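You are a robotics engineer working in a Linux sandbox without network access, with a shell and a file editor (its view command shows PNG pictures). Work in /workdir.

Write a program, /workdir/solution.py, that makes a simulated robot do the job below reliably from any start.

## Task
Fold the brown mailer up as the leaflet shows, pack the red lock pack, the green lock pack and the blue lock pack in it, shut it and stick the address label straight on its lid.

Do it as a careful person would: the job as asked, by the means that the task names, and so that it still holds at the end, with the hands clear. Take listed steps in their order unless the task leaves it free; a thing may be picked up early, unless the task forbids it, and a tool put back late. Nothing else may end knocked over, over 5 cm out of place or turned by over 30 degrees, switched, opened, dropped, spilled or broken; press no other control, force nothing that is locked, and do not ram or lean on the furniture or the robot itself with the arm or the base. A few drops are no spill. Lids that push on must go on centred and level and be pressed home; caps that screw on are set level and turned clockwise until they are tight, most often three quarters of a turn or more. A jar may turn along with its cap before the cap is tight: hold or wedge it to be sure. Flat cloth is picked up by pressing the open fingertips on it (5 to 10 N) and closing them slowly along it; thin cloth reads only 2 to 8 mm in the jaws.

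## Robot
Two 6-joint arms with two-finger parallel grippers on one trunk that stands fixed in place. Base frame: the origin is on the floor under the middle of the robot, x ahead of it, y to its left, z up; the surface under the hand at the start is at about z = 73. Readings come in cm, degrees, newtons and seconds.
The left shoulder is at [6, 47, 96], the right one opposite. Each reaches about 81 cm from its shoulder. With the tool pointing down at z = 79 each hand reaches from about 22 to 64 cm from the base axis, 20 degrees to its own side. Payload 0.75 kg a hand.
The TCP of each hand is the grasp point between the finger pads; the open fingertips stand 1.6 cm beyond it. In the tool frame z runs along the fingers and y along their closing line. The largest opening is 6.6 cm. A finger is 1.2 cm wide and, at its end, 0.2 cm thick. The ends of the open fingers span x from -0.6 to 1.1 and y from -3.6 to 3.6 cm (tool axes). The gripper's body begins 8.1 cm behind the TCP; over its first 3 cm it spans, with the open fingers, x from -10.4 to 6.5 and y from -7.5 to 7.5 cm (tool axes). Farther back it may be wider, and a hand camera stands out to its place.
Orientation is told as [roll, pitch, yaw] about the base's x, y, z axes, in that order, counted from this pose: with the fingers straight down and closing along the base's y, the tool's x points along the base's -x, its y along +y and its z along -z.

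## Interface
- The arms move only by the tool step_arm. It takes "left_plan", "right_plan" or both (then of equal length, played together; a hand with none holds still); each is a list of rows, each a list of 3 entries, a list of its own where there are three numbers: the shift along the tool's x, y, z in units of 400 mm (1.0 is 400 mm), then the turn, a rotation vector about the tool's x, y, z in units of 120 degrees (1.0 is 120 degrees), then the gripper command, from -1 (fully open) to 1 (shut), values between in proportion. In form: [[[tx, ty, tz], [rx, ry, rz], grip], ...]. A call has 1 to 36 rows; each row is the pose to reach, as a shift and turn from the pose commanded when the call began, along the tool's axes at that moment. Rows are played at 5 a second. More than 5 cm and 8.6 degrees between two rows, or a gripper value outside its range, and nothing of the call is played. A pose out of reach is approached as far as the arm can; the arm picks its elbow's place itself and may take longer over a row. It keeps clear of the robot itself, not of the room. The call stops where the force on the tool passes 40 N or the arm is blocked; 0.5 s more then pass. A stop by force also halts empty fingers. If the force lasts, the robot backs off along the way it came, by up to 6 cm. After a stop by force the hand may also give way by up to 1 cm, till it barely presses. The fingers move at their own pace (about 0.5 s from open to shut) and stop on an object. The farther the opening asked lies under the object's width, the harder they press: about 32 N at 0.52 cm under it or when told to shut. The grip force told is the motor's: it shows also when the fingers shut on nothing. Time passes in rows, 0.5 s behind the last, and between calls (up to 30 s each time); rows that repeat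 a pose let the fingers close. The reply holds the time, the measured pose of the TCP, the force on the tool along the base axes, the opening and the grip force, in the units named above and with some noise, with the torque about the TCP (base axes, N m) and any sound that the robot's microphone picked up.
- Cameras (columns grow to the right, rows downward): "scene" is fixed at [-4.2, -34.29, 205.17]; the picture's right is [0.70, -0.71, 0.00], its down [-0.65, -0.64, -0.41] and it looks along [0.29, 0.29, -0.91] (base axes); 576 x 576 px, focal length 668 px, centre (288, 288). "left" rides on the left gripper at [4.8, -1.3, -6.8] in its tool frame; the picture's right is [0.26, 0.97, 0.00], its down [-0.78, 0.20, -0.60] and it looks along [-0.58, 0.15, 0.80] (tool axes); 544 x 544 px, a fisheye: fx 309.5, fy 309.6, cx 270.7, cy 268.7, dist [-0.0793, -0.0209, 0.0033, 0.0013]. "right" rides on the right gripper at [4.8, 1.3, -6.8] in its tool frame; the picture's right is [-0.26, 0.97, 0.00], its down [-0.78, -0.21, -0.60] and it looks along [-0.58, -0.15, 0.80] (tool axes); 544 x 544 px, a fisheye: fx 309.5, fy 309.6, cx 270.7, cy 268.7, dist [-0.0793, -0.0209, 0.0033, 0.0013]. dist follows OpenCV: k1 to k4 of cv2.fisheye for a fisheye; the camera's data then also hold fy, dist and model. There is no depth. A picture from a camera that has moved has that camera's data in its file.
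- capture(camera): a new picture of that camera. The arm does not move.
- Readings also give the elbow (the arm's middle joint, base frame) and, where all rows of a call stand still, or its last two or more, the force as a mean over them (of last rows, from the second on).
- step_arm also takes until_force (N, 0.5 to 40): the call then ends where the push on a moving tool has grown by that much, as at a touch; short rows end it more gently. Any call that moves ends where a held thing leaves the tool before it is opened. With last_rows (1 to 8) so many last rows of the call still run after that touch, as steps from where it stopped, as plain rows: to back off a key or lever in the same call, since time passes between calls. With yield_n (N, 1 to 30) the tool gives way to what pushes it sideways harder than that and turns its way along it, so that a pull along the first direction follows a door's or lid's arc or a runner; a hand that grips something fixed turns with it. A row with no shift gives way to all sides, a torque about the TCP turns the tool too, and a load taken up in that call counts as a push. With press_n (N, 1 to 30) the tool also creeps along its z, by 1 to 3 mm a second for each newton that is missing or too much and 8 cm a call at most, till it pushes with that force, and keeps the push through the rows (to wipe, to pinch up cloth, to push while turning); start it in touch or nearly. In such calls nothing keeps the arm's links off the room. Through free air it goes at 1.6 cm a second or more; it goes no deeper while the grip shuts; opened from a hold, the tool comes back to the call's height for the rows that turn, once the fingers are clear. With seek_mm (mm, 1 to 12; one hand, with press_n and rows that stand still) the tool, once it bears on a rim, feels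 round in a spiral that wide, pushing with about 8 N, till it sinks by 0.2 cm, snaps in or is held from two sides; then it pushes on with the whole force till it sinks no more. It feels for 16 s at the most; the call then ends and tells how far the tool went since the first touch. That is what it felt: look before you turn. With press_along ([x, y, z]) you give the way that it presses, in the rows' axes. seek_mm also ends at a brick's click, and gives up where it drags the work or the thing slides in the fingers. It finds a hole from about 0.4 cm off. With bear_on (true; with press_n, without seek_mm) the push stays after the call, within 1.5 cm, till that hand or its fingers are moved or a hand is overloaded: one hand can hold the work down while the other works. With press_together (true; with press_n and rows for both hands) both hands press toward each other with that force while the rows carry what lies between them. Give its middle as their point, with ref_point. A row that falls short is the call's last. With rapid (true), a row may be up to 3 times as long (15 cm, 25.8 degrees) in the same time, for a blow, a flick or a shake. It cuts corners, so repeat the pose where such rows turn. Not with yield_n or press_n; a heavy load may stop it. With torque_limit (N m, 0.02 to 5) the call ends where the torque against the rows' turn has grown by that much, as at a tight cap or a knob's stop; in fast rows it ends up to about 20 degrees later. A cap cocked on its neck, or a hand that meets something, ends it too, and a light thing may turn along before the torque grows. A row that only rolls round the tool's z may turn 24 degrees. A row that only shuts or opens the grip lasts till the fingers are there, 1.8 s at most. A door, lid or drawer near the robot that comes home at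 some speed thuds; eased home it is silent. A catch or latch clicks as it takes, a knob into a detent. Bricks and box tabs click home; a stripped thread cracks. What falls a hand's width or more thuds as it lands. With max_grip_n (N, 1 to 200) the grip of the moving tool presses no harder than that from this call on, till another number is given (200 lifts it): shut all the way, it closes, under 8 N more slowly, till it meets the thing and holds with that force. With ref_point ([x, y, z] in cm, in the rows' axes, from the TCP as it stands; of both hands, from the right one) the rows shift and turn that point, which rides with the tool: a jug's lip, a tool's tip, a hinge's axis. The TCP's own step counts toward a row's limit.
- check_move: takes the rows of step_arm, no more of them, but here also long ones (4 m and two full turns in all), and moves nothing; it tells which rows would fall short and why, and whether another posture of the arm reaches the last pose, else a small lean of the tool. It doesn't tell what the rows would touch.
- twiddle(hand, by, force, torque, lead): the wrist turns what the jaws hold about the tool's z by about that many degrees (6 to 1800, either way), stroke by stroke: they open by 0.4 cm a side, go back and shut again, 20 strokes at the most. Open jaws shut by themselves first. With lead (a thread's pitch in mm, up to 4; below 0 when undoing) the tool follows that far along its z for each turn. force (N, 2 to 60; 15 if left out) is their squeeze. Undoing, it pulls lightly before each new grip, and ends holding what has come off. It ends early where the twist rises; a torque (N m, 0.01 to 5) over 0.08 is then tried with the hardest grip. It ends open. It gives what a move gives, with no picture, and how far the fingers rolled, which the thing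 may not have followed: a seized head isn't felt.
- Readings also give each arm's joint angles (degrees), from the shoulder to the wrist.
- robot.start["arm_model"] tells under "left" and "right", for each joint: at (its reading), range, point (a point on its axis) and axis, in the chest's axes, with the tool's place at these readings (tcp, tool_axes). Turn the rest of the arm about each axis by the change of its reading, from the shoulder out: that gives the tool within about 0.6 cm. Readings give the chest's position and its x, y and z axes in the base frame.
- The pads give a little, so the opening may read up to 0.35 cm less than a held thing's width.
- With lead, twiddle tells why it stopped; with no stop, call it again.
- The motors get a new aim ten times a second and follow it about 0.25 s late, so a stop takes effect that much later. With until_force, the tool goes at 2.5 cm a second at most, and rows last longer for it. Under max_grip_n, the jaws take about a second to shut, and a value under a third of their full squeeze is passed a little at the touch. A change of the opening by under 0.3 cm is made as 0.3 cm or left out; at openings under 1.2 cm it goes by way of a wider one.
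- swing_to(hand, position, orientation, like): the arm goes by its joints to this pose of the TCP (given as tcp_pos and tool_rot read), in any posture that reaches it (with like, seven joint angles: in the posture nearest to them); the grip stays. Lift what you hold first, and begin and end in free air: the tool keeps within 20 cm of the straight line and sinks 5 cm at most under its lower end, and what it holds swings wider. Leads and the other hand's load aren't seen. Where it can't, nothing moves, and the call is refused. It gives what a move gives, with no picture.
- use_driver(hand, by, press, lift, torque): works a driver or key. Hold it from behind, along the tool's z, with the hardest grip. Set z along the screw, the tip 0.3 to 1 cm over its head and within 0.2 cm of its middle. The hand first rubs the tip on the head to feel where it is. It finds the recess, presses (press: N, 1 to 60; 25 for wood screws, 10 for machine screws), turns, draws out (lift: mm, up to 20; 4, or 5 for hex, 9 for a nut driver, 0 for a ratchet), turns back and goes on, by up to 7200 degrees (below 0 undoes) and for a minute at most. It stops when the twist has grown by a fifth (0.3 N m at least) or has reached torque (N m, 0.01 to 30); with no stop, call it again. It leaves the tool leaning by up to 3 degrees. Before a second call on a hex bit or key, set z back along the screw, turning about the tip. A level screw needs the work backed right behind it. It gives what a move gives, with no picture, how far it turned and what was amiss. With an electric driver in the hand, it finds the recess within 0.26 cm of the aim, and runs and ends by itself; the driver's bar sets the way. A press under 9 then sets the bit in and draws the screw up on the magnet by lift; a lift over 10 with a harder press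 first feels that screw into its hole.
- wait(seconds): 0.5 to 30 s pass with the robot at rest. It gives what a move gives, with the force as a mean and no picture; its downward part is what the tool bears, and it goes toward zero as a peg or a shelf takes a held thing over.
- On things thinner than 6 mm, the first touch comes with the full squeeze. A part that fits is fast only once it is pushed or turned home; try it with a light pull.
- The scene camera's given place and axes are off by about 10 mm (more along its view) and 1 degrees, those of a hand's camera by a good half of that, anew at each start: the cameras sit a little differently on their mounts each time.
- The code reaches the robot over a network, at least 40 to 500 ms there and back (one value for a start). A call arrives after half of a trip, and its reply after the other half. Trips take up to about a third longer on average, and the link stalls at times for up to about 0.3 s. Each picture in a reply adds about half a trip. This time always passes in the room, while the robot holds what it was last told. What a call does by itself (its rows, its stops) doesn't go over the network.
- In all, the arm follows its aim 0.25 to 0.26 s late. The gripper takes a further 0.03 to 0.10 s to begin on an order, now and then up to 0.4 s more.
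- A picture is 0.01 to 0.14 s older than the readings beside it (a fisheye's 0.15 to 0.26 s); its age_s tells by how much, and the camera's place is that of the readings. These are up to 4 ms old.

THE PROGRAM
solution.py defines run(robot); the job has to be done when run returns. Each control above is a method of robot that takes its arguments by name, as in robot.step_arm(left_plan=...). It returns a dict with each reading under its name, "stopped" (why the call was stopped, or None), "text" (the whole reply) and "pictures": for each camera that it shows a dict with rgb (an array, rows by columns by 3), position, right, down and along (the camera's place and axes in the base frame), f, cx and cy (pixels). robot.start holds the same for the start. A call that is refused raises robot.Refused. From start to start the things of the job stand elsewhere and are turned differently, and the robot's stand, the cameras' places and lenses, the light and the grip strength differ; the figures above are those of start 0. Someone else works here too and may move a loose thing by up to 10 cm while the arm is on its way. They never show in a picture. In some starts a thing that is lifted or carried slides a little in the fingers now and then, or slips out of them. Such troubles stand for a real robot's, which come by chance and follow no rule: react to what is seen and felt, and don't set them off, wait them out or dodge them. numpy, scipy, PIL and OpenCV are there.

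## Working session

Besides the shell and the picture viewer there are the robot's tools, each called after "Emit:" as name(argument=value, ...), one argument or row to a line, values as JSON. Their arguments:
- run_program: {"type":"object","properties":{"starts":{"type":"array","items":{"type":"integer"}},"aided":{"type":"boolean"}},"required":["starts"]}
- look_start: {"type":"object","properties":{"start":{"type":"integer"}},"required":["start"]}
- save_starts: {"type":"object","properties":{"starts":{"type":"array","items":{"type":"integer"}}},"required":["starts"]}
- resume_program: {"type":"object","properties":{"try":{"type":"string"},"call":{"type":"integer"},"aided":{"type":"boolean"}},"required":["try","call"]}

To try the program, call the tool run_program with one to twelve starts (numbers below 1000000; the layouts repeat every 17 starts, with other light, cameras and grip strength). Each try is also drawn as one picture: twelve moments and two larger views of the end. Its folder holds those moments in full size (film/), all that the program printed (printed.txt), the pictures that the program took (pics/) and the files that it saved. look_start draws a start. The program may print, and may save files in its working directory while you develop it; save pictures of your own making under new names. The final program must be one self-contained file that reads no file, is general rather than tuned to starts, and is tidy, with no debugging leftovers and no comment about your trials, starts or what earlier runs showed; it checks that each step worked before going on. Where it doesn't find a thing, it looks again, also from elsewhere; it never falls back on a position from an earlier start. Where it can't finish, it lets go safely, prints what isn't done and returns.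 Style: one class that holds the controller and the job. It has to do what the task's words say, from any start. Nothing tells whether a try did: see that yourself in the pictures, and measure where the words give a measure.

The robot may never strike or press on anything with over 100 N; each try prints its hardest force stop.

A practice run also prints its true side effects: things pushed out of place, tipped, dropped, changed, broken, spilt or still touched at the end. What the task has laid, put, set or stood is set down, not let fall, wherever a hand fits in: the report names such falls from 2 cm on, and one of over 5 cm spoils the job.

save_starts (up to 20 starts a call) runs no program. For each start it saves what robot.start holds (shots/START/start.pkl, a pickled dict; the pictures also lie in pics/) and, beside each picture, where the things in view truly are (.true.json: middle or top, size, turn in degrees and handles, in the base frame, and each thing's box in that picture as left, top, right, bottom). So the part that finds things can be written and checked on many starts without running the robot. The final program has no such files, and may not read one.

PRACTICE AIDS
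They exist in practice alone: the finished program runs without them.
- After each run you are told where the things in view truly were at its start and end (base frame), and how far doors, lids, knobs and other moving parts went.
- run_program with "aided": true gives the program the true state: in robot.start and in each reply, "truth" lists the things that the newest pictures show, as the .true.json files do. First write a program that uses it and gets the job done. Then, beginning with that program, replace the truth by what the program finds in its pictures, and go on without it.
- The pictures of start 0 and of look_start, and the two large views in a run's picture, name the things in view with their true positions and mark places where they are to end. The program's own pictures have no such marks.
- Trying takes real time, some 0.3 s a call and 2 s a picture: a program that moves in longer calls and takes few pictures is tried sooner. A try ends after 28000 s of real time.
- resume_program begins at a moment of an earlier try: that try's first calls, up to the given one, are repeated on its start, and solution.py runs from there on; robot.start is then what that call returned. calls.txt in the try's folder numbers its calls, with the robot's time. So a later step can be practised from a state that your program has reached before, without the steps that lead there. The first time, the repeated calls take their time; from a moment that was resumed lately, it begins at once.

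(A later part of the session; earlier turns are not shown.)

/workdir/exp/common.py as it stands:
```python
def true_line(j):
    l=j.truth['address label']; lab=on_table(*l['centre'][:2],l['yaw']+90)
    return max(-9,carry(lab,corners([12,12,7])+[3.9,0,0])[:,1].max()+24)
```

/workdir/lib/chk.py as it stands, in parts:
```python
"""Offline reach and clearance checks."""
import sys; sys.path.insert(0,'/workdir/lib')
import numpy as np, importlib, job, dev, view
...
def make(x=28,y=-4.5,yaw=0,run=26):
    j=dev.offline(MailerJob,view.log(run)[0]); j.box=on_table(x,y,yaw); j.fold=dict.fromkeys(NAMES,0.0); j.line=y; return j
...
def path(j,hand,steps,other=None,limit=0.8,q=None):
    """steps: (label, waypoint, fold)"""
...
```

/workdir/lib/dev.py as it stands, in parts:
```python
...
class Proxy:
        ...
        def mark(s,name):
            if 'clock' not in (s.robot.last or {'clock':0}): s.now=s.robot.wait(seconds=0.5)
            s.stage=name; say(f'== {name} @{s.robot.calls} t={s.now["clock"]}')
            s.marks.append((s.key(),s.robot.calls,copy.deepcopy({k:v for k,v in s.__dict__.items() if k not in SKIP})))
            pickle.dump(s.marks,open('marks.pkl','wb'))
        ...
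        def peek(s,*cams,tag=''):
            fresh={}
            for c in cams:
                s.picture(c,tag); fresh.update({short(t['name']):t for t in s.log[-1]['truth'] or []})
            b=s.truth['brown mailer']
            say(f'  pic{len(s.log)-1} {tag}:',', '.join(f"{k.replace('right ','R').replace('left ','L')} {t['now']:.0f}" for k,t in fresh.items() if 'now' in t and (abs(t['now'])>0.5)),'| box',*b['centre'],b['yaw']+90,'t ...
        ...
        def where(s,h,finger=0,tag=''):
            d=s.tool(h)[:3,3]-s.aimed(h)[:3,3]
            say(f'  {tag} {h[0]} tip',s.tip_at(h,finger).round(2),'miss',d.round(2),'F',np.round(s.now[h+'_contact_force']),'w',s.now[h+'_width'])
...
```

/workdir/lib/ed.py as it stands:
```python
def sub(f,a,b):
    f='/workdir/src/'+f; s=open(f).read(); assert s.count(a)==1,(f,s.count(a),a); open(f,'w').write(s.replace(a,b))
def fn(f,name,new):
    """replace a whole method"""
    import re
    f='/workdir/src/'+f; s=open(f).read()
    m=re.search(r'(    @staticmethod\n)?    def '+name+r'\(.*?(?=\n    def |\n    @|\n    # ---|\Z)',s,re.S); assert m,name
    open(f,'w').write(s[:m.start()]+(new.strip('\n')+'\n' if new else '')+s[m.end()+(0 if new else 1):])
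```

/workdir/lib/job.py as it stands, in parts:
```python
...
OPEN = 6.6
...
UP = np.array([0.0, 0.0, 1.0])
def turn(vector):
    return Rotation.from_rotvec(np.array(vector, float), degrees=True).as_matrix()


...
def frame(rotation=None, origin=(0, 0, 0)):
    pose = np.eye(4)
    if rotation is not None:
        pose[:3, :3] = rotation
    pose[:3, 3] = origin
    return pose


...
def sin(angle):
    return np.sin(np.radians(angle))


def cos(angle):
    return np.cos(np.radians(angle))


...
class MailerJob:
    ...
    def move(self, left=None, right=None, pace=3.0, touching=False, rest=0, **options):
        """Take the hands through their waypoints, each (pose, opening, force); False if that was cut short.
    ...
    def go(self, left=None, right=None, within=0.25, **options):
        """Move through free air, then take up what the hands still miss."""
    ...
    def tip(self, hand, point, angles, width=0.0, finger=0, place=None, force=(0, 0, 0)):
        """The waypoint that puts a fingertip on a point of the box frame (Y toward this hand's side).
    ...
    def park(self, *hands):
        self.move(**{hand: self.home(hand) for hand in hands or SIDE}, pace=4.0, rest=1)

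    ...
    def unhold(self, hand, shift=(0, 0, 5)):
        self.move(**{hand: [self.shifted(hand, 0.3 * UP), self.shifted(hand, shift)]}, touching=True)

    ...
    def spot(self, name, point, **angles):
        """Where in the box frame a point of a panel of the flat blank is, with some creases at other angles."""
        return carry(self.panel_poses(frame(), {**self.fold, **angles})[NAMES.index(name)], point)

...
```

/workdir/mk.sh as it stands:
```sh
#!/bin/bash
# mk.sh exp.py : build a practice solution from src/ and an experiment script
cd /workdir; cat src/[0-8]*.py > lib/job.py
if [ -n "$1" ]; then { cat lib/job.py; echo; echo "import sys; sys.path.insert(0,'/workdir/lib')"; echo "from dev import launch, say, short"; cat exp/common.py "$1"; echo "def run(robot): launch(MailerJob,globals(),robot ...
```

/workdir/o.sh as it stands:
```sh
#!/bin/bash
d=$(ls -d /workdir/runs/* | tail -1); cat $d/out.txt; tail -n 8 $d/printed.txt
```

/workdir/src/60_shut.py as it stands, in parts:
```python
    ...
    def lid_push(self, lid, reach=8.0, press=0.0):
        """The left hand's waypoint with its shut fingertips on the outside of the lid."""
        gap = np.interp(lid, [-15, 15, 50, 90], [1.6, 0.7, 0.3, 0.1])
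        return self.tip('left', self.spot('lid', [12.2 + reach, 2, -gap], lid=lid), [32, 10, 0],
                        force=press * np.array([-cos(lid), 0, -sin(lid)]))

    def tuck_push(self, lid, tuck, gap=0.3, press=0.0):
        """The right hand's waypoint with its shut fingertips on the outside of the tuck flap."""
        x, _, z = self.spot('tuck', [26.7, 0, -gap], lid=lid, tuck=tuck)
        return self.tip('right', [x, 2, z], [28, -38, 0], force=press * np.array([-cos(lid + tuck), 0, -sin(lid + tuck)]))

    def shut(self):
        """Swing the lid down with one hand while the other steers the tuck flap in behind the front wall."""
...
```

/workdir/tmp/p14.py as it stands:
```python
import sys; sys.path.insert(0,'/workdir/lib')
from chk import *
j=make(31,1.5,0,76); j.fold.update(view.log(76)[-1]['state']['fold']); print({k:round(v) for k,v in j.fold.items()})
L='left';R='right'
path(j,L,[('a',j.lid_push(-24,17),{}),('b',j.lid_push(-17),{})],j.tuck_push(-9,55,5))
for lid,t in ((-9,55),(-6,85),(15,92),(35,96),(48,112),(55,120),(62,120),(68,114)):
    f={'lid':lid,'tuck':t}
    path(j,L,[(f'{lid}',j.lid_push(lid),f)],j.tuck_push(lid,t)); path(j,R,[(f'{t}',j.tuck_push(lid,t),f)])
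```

```bash
cd /workdir && python3 - <<'E'
import sys; sys.path.insert(0,'lib')
from ed import *
sub('60_shut.py',"[x, 2, z], [28, -38, 0], force","[x, 2, z], [28, np.interp(lid, [0, 50], [-34, -20]), 0], force")
sub('60_shut.py',"lid=lid), [32, 10, 0],","lid=lid), [32, np.interp(lid, [0, 40], [18, 8]), 0],")
sub('60_shut.py',"[1.6, 0.7, 0.3, 0.1]","[1.2, 0.7, 0.3, 0.1]")
E
cat > exp/e41.py <<'E'
def script(j):
    j.shut(); j.unhold('left'); j.fold.update(lid=88,tuck=90); j.park(); j.peek('left','right','scene'); j.mark('shut')
E
./mk.sh exp/e41.py; python3 tmp/p14.py | cut -c1-170
```

```text
{'base': 0, 'front': 90, 'back': 90, 'lid': -8, 'tuck': 55, 'left front ear': 90, 'left back ear': 90, 'left wing': 96, 'left outer': 90, 'left top': 81, 'left inner': 98
       a reach 0.0 q [35 48 41 36 88 30] table 24.3 plat 23.6 xmax 61 hands 4.1 {}
       b reach 0.0 q [38 42 68 39 70 19] table 16.5 plat 19.1 xmax 57 hands 2.8 {}
      -9 reach 0.0 q [39 40 71 39 69 19] table 17.0 plat 17.9 xmax 56 hands 4.1 {'f+:lid': 0.2, 'f+:tuck': 0.3, 'f-:lid': 0.2, 'f-:tuck': 0.2}
      55 reach 0.0 q [ 63  19  97 -39  31 101] table 21.8 plat 11.1 xmax 41  {'f+:tuck': -0.4, 'f-:tuck': -0.6}
      -6 reach 0.0 q [39 39 72 39 68 19] table 17.1 plat 17.5 xmax 55 hands 4.0 {'f+:lid': 0.3, 'f+:tuck': 0.4, 'f-:lid': 0.3, 'f-:tuck': 0.4}
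      85 reach 0.0 q [ 65  19 100 -44  30 107] table 20.5 plat 9.8 xmax 39  {'f+:tuck': -0.0, 'f-:tuck': -0.1}
      15 reach 0.0 q [43 32 84 39 59 19] table 17.5 plat 13.6 xmax 51 hands 3.9 {'f+:lid': 0.1, 'f-:lid': 0.1}
      92 reach 0.0 q [ 69  18 104 -42  28 109] table 19.4 plat 8.7 xmax 36  {'f+:tuck': 0.1, 'f-:tuck': 0.1}
      35 reach 0.0 q [47 27 95 40 48 19] table 16.8 plat 9.9 xmax 47 hands 3.9 {'f+:lid': -0.0, 'f-:lid': 0.1}
      96 reach 0.0 q [ 71  19 108 -36  24 106] table 17.3 plat 6.6 xmax 34  {'f+:tuck': 0.1, 'f-:tuck': 0.0}
      48 reach 0.0 q [48 26 99 41 43 18] table 15.7 plat 8.2 xmax 45 hands 3.4 {'f+:lid': -0.1, 'f-:lid': 0.1}
     112 reach 0.0 q [ 70  21 109 -32  20 102] table 15.0 plat 4.3 xmax 34  {'f+:tuck': -0.1, 'f-:tuck': -0.1}
      55 reach 0.0 q [ 49  26 101  42  42  17] table 14.9 plat 7.5 xmax 45 hands 3.0 {'f+:lid': -0.0, 'f-:lid': 0.0}
     120 reach 0.0 q [ 70  23 109 -33  18 104] table 13.7 plat 3.0 xmax 34  {'f+:lid': 0.2, 'f+:tuck': -0.2, 'f-:lid': 0.2, 'f-:tuck': -0.2}
      62 reach 0.0 q [ 50  26 102  44  40  16] table 14.1 plat 6.9 xmax 44 hands 3.1 {'f+:lid': -0.0, 'f-:lid': 0.0}
     120 reach 0.0 q [ 70  24 110 -38  16 109] table 12.5 plat 1.8 xmax 34  {'f+:lid': -0.1, 'f+:tuck': -0.3, 'f-:lid': -0.1, 'f-:tuck': -0.3}
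      68 reach 0.0 q [ 50  27 103  45  39  15] table 13.3 plat 6.5 xmax 44 hands 3.1 {'f+:lid': -0.0, 'f-:lid': 0.1}
     114 reach 0.0 q [ 71  26 111 -43  15 115] table 11.4 plat 0.7 xmax 34  {'f+:front': 0.7, 'f+:lid': -0.1, 'f+:tuck': -0.3, 'f-:front': 0.7, 'f-:lid': -0.1, 'f-:tuck':
```

Emit:
resume_program(
  try="076_start4",
  call=459,
  aided=true,
)

```text
start 4: the program ran to its end; ended at 992 s after 21 calls; force stops 0; side effects: none; picture: runs/077_start4/film.png
truly, at the start (base frame, cm): brown mailer middle [28.7, -3.6, 73.1], turned -103.0 degrees; red lock pack middle [26.3, 26.7, 74.0], turned -96.0 degrees; brown mailer inside top [29.1, -3.6, 73.3], turned -103.0 degrees; green lock pack middle [37.5, 25.1, 74.0], turned 89.0 degrees; blue lock pack middle [45.9, 14.7, 74.0], turned -88.0 degrees; address label middle [49.5, -35.0, 80.5], turned -111.0 degrees; brown mailer left inner wall middle [33.1, 15.4, 73.1], turned to 0.0 degrees (shut 90.0, open 0.0); brown mailer left wall top middle [32.3, 12.0, 73.1], turned to 0.0 degrees (shut 90.0, open 0.0); brown mailer left back ear middle [40.0, 5.7, 73.1], turned to 0.0 degrees (shut 90.0, open 0.0); brown mailer left outer wall middle [31.5, 8.6, 73.1], turned to -0.0 degrees (shut 90.0, open 0.0); brown mailer right back ear middle [34.7, -16.9, 73.1], turned to 0.0 degrees (shut 90.0, open 0.0); brown mailer left lid wing middle [48.6, 2.6, 73.1], turned to 0.0 degrees (shut 90.0, open 0.0); brown mailer right outer wall middle [25.8, -15.7, 73.1], turned to -0.0 degrees (shut 90.0, open 0.0); brown mailer right wall top middle [25.0, -19.1, 73.1], turned to 0.0 degrees (shut 90.0, open 0.0); brown mailer back wall middle [37.5, -5.6, 73.1], turned to -0.0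 degrees (shut 90.0, open 0.0); brown mailer right inner wall middle [24.3, -22.5, 73.1], turned to 0.0 degrees (shut 90.0, open 0.0)
truly, at the end (base frame, cm): brown mailer middle [33.0, 3.0, 73.1], turned -90.0 degrees; red lock pack middle [32.9, 0.0, 74.3], turned -89.0 degrees; green lock pack middle [32.7, 6.3, 74.3], turned -88.0 degrees; blue lock pack middle [32.8, 3.2, 76.3], turned 93.0 degrees; address label middle [49.5, -35.0, 80.5], turned -111.0 degrees; brown mailer left lid wing middle [32.7, 11.0, 81.1], turned to 93.8 degrees (shut 90.0, open 0.0); brown mailer left wall top middle [33.0, 12.0, 79.5], turned to 80.9 degrees (shut 90.0, open 0.0); brown mailer right lid wing middle [32.8, -4.7, 81.1], turned to 103.0 degrees (shut 90.0, open 0.0); brown mailer right wall top middle [33.0, -6.0, 79.5], turned to 81.8 degrees (shut 90.0, open 0.0); brown mailer tuck flap middle [26.8, 3.0, 86.0], turned to 43.2 degrees (shut 90.0, open 0.0); brown mailer left outer wall middle [33.0, 12.3, 76.3], turned to 89.6 degrees (shut 90.0, open 0.0); brown mailer left inner wall middle [33.0, 11.6, 76.5], turned to 98.3 degrees (shut 90.0, open 0.0); brown mailer lid middle [34.2, 3.0, 82.9], turned to 52.0 degrees (shut 90.0, open 0.0); brown mailer right outer wall middle [33.0, -6.4, 76.3], turned to 89.6 degrees (shut 90.0, open 0.0); brown mailer front wall middle [27.1, 3.0, 76.3], turned to 90.9 degrees (shut 90.0, open 0.0); brown mailer back wall middle [38.8, 3.0, 76.3], turned to 91.1 degrees (shut 90.0, open 0.0)
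truly, parts that move: brown mailer left inner wall turns from 90 (shut) to 0 (open) degrees: 0 at the start, 0 to 98.4 on the way, 98.3 at the end; brown mailer left wall top turns from 90 (shut) to 0 (open) degrees: 0 at the start, 0 to 80.9 on the way, 80.9 at the end; brown mailer left back ear turns from 90 (shut) to 0 (open) degrees: 0 at the start, 0 to 89.5 on the way, 89.5 at the end; brown mailer left outer wall turns from 90 (shut) to 0 (open) degrees: -0 at the start, -0 to 89.6 on the way, 89.6 at the end; brown mailer right back ear turns from 90 (shut) to 0 (open) degrees: 0 at the start, 0 to 89.5 on the way, 89.5 at the end; brown mailer left lid wing turns from 90 (shut) to 0 (open) degrees: 0 at the start, 0 to 172 on the way, 93.8 at the end; brown mailer right outer wall turns from 90 (shut) to 0 (open) degrees: -0 at the start, -0 to 89.6 on the way, 89.6 at the end; brown mailer right wall top turns from 90 (shut) to 0 (open) degrees: 0 at the start, 0 to 81.8 on the way, 81.8 at the end
```

```bash
cd /workdir && ./o.sh; cat lib/view.py | head -30; python3 lib/view.py - "range(len(L))" 4 380
```

```text
resumed 0.01 076_start4 creased
   l tip [ 4.56  2.11 14.27] miss [-0.08  0.1  -0.12] F [10. -8. -3.] w 0.0
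  (15, 92, 3) r tip [ 0.2   2.33 16.9 ] miss [ 0.27 -0.33 -0.21] F [ 5. 11. -1.] w 0.0
  pic0 : tuck 61, lid 27, Lwing 94, Rwing 103, Ltop 81, back 91, Rtop 82, Lback ear 90, Linner 98, Louter 90 | box 30.9 2.0 73.1 -1.0 tilt 0
   l tip [ 1.84  2.13 13.34] miss [ 0.02  0.12 -0.01] F [ 8. -8. -4.] w 0.0
  (35, 96, 3) r tip [-2.75  2.34 14.23] miss [ 0.49 -0.33 -0.01] F [-0.  2.  5.] w 0.0
  pic1 : tuck 62, lid 45, Lwing 94, Rwing 103, Ltop 81, Rtop 82, back 91, Linner 98, front 90, Lback ear 90 | box 31.0 2.0 73.1 -1.0 tilt 0
   l tip [-0.8  2.1 11.1] miss [-0.39  0.09 -0.28] F [ 3. -1.  2.] w 0.0
  (55, 120, 3.5) r tip [-3.36  2.45 10.1 ] miss [ 0.84 -0.44  0.  ] F [-2.  2.  6.] w 0.0
  pic2 : tuck 57, lid 69, Lwing 94, Ltop 81, front 90, Rwing 103, Rtop 82, Rfront ear 90, Linner 98, Louter 90 | box 32.8 2.1 73.1 3.0 tilt 0
   l tip [-1.24  2.2  10.3 ] miss [-0.25  0.19 -0.24] F [ 2. -0.  4.] w 0.0
  (62, 120, 3.5) r tip [-3.57  2.43  8.98] miss [ 1.   -0.44  0.14] F [0. 2. 5.] w 0.0
  pic3 : tuck 56, lid 75, front 90, Lwing 94, Ltop 81, Rwing 103, Rtop 82, Rfront ear 90, Linner 98, Louter 90 | box 32.9 2.2 73.1 3.0 tilt 0
   ?469 {'r platform': 0.8}
   l tip [-1.64  2.3   9.41] miss [-0.25  0.29 -0.37] F [ 2. -1.  5.] w 0.0
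  (68, 114, 3.5) r tip [-3.86  2.53  7.82] miss [ 1.22 -0.54  0.08] F [2. 3. 4.] w 0.0
  pic4 : tuck 56, lid 80, front 90, Ltop 81, Lwing 94, Rwing 103, Rfront ear 90, Rtop 82, Linner 98, Louter 90 | box 32.9 2.2 73.1 3.0 tilt 0
   ?471 {'r platform': 0.8}
  pic5 : lid 80, tuck 55, Lwing 94, Ltop 81, front 90, Linner 98, Louter 90, Lback ear 90, back 91, Rwing 103 | box 33.0 2.2 73.1 3.0 tilt 0
   l tip [-2.05  2.19  6.71] miss [0.05 0.18 0.01] F [ 1.  0. 16.] w 0.0
  pic6 : lid 87, tuck 39, front 91, Ltop 81, Lwing 94, Linner 98, Louter 90, Lback ear 90, back 91, Rwing 103 | box 33.0 2.1 73.1 3.0 tilt 0
  pic9 : Lwing 94, Ltop 81, Rwing 103, Rtop 82, tuck 43, Louter 90, Linner 98, Lback ear 90, lid 52, Router 90, front 91, back 91 | box 33.0 3.0 73.1 0.0 tilt 0
== shut @480 t=992.2
end @480 t=992.2
import pickle,sys,glob,numpy as np,cv2
from PIL import Image, ImageDraw
def rundir(n=None):
    return sorted(glob.glob('/workdir/runs/*'))[-1] if n is None else glob.glob(f'/workdir/runs/{int(n):03d}_*')[0]
def log(n=None): return pickle.load(open(rundir(n)+'/log.pkl','rb'))
def sheet(ims,cols=4,size=None,names=None,out='/workdir/tmp/a.png'):
    size=size or 1600//cols
    t=[]
    for i,im in enumerate(ims):
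        sc=size/max(im.shape[:2])
        a=cv2.resize(np.ascontiguousarray(im),None,fx=sc,fy=sc,interpolation=cv2.INTER_AREA if sc<1 else cv2.INTER_CUBIC)
        c=np.zeros((size if im.shape[0]>=im.shape[1] else a.shape[0],size,3),np.uint8); c[:min(size,a.shape[0]),:min(size,a.shape[1])]=a[:size,:size]
        cv2.putText(c,str(names[i] if names else i),(3,14),0,0.5,(255,255,0),1); t.append(c)
    H=max(x.shape[0] for x in t); t=[np.pad(x,((0,H-x.shape[0]),(0,0),(0,0))) for x in t]
    while len(t)%cols: t.append(np.zeros_like(t[0]))
    Image.fromarray(np.vstack([np.hstack(t[i:i+cols]) for i in range(0,len(t),cols)])).save(out)
def up(e,gamma=1):
    im=e['pic']['rgb']; im=im if e['cam']=='scene' else im[::-1,::-1]
    return im if gamma==1 else (255*(im/255.)**gamma).astype(np.uint8)
if __name__=='__main__':
    a=sys.argv[1:]
    L=log(None if not a or a[0]=='-' else a[0])
    idx=eval(a[1]) if len(a)>1 else range(len(L))
    cols=int(a[2]) if len(a)>2 else 4
    size=int(a[3]) if len(a)>3 else None
    sheet([up(L[i],0.75) for i in idx],cols,size,names=[f"{i} {L[i]['cam']} {L[i]['tag']}" for i in idx])
```

View /workdir/tmp/a.png

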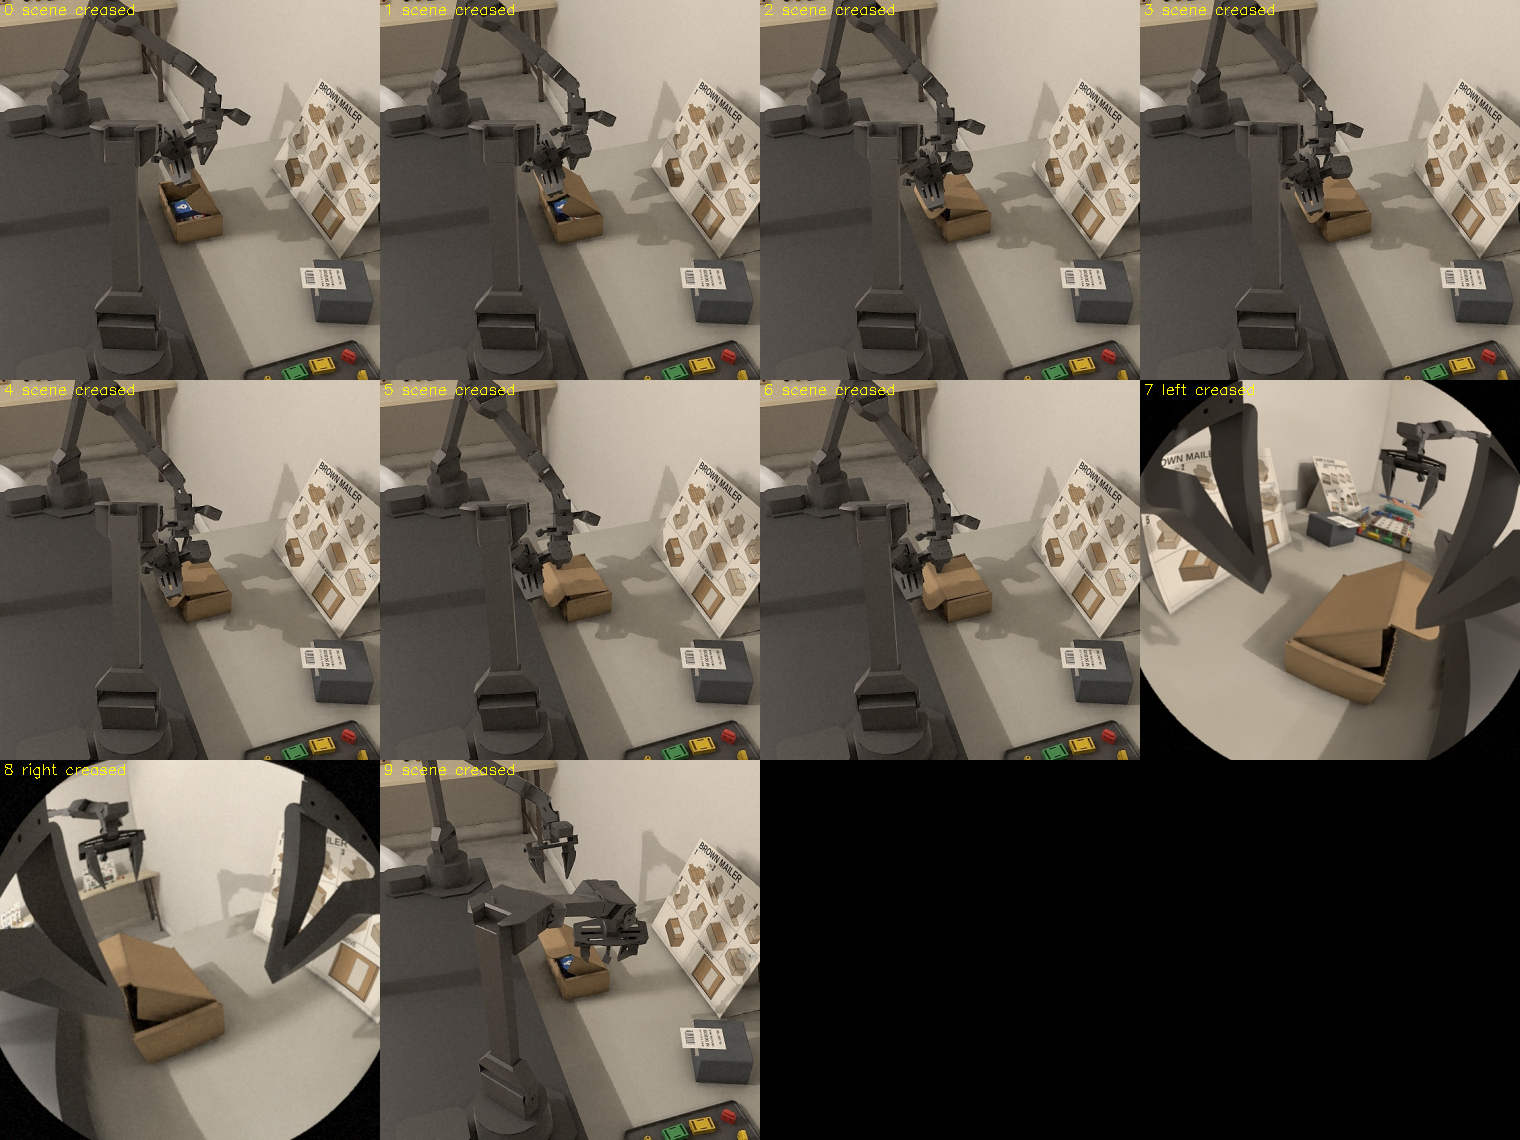

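```bash
cd /workdir && python3 - <<'E'
import sys; sys.path.insert(0,'lib')
from ed import *
fn('60_shut.py','tuck_push','''    def hinge_hold(self, lid, off=0.0):
        """The left hand's waypoint with one fingertip behind the back wall and the other on the lid."""
        low, high = np.array([6.35, 0, 4.7]), self.spot('lid', [16.6, 0, -0.2], lid=lid)
        line = low - high
        place = self.box @ frame(turn([0, np.degrees(np.arctan2(-line[2], line[0])), 0]), (low + high) / 2)
        return self.tip('left', [0, 0, off], [42, 0, 90], min(OPEN, np.linalg.norm(line) - 0.2), place=place)

    def tuck_push(self, x, z, ahead, push=0.0):
        """The right hand's waypoint with the far corner of its shut fingertips here."""
        return self.tip('right', [x - 0.55 * cos(ahead), 0, z + 0.55 * sin(ahead)], [14, ahead, 0], force=[push, 0, 0] @ self.box[:3, :3].T * 1.0)

    def edge_push(self, tuck, back=0.0, push=0.0):
        """The waypoint with the flank of the right hand's fingers on the tuck flap's edge."""
        x, _, z = self.spot('tuck', [29.35, 0, 0], tuck=tuck)
        ahead = np.interp(tuck, [50, 120], [4, -14])
        low = max(z - 1.6, 7.3)
        return self.tuck_push(x - back - (z - low) * np.tan(np.radians(20 + ahead)), low, ahead, push)
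''')
fn('60_shut.py','shut','''    def tuck_in(self):
        """Fold the tuck flap in over the front wall and lower the lid till the wall holds it."""
        self.fold['lid'] = lid = max(self.fold['lid'], 46)
        self.go(left=[self.hinge_hold(lid, off) for off in (8, 1.5)])
        self.move(left=self.hinge_hold(lid), pace=1.0, rest=1); self.where('left',1); self.where('left',-1); self.peek('right')
        tuck = self.fold['tuck']
        pose, width, force = self.edge_push(tuck, 2.0)
        self.move(right=[(frame(None, 6 * UP) @ pose, width, force), (pose, width, force)])
        for part in ((tuck, tuck + 10, 70, 80), (90, 100), (110, 120)):
            self.move(right=[self.edge_push(angle, 0, np.interp(angle, [tuck, 90], [1, 2.5])) for angle in part], pace=0.6, touching=True)
            self.where('right', tag=str(part[-1])); self.peek('left')
        for angle, x, ahead in ((56, -4.2, -17), (64, -4.45, -20), (73, -4.8, -22)):
            self.move(left=self.hinge_hold(angle), right=self.tuck_push(x, 7.3, ahead, 2.5), pace=0.4, touching=True)
            self.where('right', tag=str(angle)); self.where('left',1); self.peek('left')
        self.move(right=[self.tuck_push(-7, z, -20) for z in (7.6, 13)], touching=True)
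        self.move(left=self.hinge_hold(73, 6), touching=True); self.peek('left')
        self.fold.update(lid=73, tuck=100)
''')
sub('60_shut.py',"force=[push, 0, 0] @ self.box[:3, :3].T * 1.0)","force=[push, 0, 0])")
E
./mk.sh; cat > tmp/p14.py <<'E'
import sys; sys.path.insert(0,'/workdir/lib')
from chk import *
for bx in (33,36):
  j=make(bx,2,0,76); j.fold.update(view.log(76)[-1]['state']['fold']); j.fold['lid']=46
  L='left';R='right'
  path(j,L,[(f'{l}',j.hinge_hold(l,o),{'lid':l}) for l,o in ((46,8),(46,0),(60,0),(73,0))])
  path(j,R,[(f'{t}',j.edge_push(t),{'tuck':t}) for t in (45,70,100,120)],j.hinge_hold(46))
  path(j,R,[(f'{l}',j.tuck_push(x,7.3,a),{'tuck':117,'lid':l}) for l,x,a in ((64,-4.45,-20),(73,-4.8,-22),(73,-7,-20))],j.hinge_hold(73))
E
python3 tmp/p14.py | cut -c1-190
```

```text
      46 reach 0.8 q [ 31  69  35  63  93 -42] table 8.6 plat 24.3 xmax 64  {}
      46 reach 0.0 q [ 34  61  61  65  84 -57] table 4.1 plat 17.6 xmax 58  {'f+:back': -0.1, 'f-:lid': -0.2}
      60 reach 0.0 q [ 36  56  69  62  75 -64] table 5.2 plat 16.9 xmax 55  {'f+:back': -0.0, 'f-:lid': -0.2}
      73 reach 0.0 q [ 37  51  76  61  67 -72] table 5.9 plat 16.4 xmax 53  {'f+:back': 0.0, 'f-:lid': -0.1}
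      45 reach 0.0 q [66 31 83 11 56 60] table 18.7 plat 5.2 xmax 37 hands 5.8 {'f+:tuck': 0.1, 'f-:tuck': -0.0}
      70 reach 0.0 q [67 32 86  6 49 64] table 16.5 plat 5.8 xmax 36 hands 5.2 {'f+:tuck': 0.1, 'f-:tuck': -0.0}
     100 reach 0.0 q [68 34 88 -5 42 72] table 13.7 plat 3.8 xmax 37 hands 4.8 {'f+:tuck': 0.1, 'f-:tuck': 0.0}
     120 reach 0.0 q [ 68  35  88 -13  39  78] table 12.5 plat 2.3 xmax 37 hands 4.5 {'f+:tuck': 0.0, 's+:tuck': 0.6, 'f-:tuck': 0.0, 's-:tuck': 0.5}
      64 reach 0.0 q [ 71  35  90 -24  38  91] table 11.9 plat 1.2 xmax 36 hands 4.5 {'f+:front': 0.8, 'f+:lid': 0.1, 'f+:tuck': -0.1, 'f-:front': 0.8, 'f-:lid': 0.1, 'f-:tuck': -0.1}
      73 reach 0.0 q [ 73  35  91 -28  38  95] table 11.6 plat 0.9 xmax 35 hands 4.4 {'f+:front': 0.7, 'f+:lid': -0.1, 'f+:tuck': -0.3, 'f-:front': 0.7, 'f-:lid': -0.1, 'f-:tuck': -0.3}
      73 reach 0.0 q [ 74  34  93 -26  38  95] table 11.9 plat 1.2 xmax 33 hands 4.7 {}
      46 reach 2.8 q [ 29  69  35  63  91 -42] table 8.6 plat 27.3 xmax 67  {}
      46 reach 0.0 q [ 33  67  48  64  88 -51] table 4.1 plat 20.6 xmax 61  {'f+:back': -0.1, 'f-:lid': -0.2}
      60 reach 0.0 q [ 34  61  58  60  79 -60] table 5.2 plat 19.9 xmax 58  {'f+:back': -0.0, 'f-:lid': -0.2}
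      73 reach 0.0 q [ 35  55  67  58  70 -68] table 5.9 plat 19.4 xmax 56  {'f+:back': 0.0, 'f-:lid': -0.1}
      45 reach 0.0 q [63 33 79 12 58 57] table 18.7 plat 8.2 xmax 40 hands 5.8 {'f+:tuck': 0.1, 'f-:tuck': -0.0}
      70 reach 0.0 q [64 34 82  7 51 61] table 16.5 plat 6.8 xmax 39 hands 5.2 {'f+:tuck': 0.1, 'f-:tuck': -0.0}
     100 reach 0.0 q [65 36 84 -3 44 68] table 13.7 plat 3.9 xmax 40 hands 4.8 {'f+:tuck': 0.1, 'f-:tuck': 0.0}
     120 reach 0.0 q [ 65  37  84 -11  41  74] table 12.5 plat 5.2 xmax 40 hands 4.5 {'f+:tuck': 0.0, 's+:tuck': 0.6, 'f-:tuck': 0.0, 's-:tuck': 0.5}
      64 reach 0.0 q [ 68  37  87 -22  38  86] table 11.9 plat 4.2 xmax 39 hands 4.5 {'f+:front': 0.8, 'f+:lid': 0.1, 'f+:tuck': -0.1, 'f-:front': 0.8, 'f-:lid': 0.1, 'f-:tuck': -0.1}
      73 reach 0.0 q [ 69  36  88 -26  37  90] table 11.6 plat 3.7 xmax 38 hands 4.4 {'f+:front': 0.7, 'f+:lid': -0.1, 'f+:tuck': -0.3, 'f-:front': 0.7, 'f-:lid': -0.1, 'f-:tuck': -0.3}
      73 reach 0.0 q [ 71  35  90 -24  38  90] table 11.9 plat 1.6 xmax 36 hands 4.7 {}
```

```bash
cd /workdir; ls; ls runs | tail -15; wc -l src/*.py exp/common.py lib/*.py; cat mk.sh o.sh
```

```text
__pycache__
exp
lib
mk.sh
o.sh
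pics
runs
shots
solution.py
src
start0
states
tmp
063_start4
064_start4
065_start4
066_start4
067_start4
068_start4
069_start4
070_start4
071_start4
072_start4
073_start4
074_start4
075_start4
076_start4
077_start4
   136 src/00_head.py
   225 src/10_motion.py
   307 src/20_vision.py
    66 src/25_things.py
    86 src/30_hands.py
   133 src/40_packs.py
   230 src/50_fold.py
    89 src/60_shut.py
     3 exp/common.py
   114 lib/base.py
    24 lib/cam.py
    49 lib/chk.py
    98 lib/dev.py
     8 lib/ed.py
    50 lib/fit0.py
  1272 lib/job.py
    26 lib/view.py
  2916 total
#!/bin/bash
# mk.sh exp.py : build a practice solution from src/ and an experiment script
cd /workdir; cat src/[0-8]*.py > lib/job.py
if [ -n "$1" ]; then { cat lib/job.py; echo; echo "import sys; sys.path.insert(0,'/workdir/lib')"; echo "from dev import launch, say, short"; cat exp/common.py "$1"; echo "def run(robot): launch(MailerJob,globals(),robot,script)"; } > solution.py; python3 -m py_compile solution.py; fi
#!/bin/bash
d=$(ls -d /workdir/runs/* | tail -1); cat $d/out.txt; tail -n 8 $d/printed.txt
```

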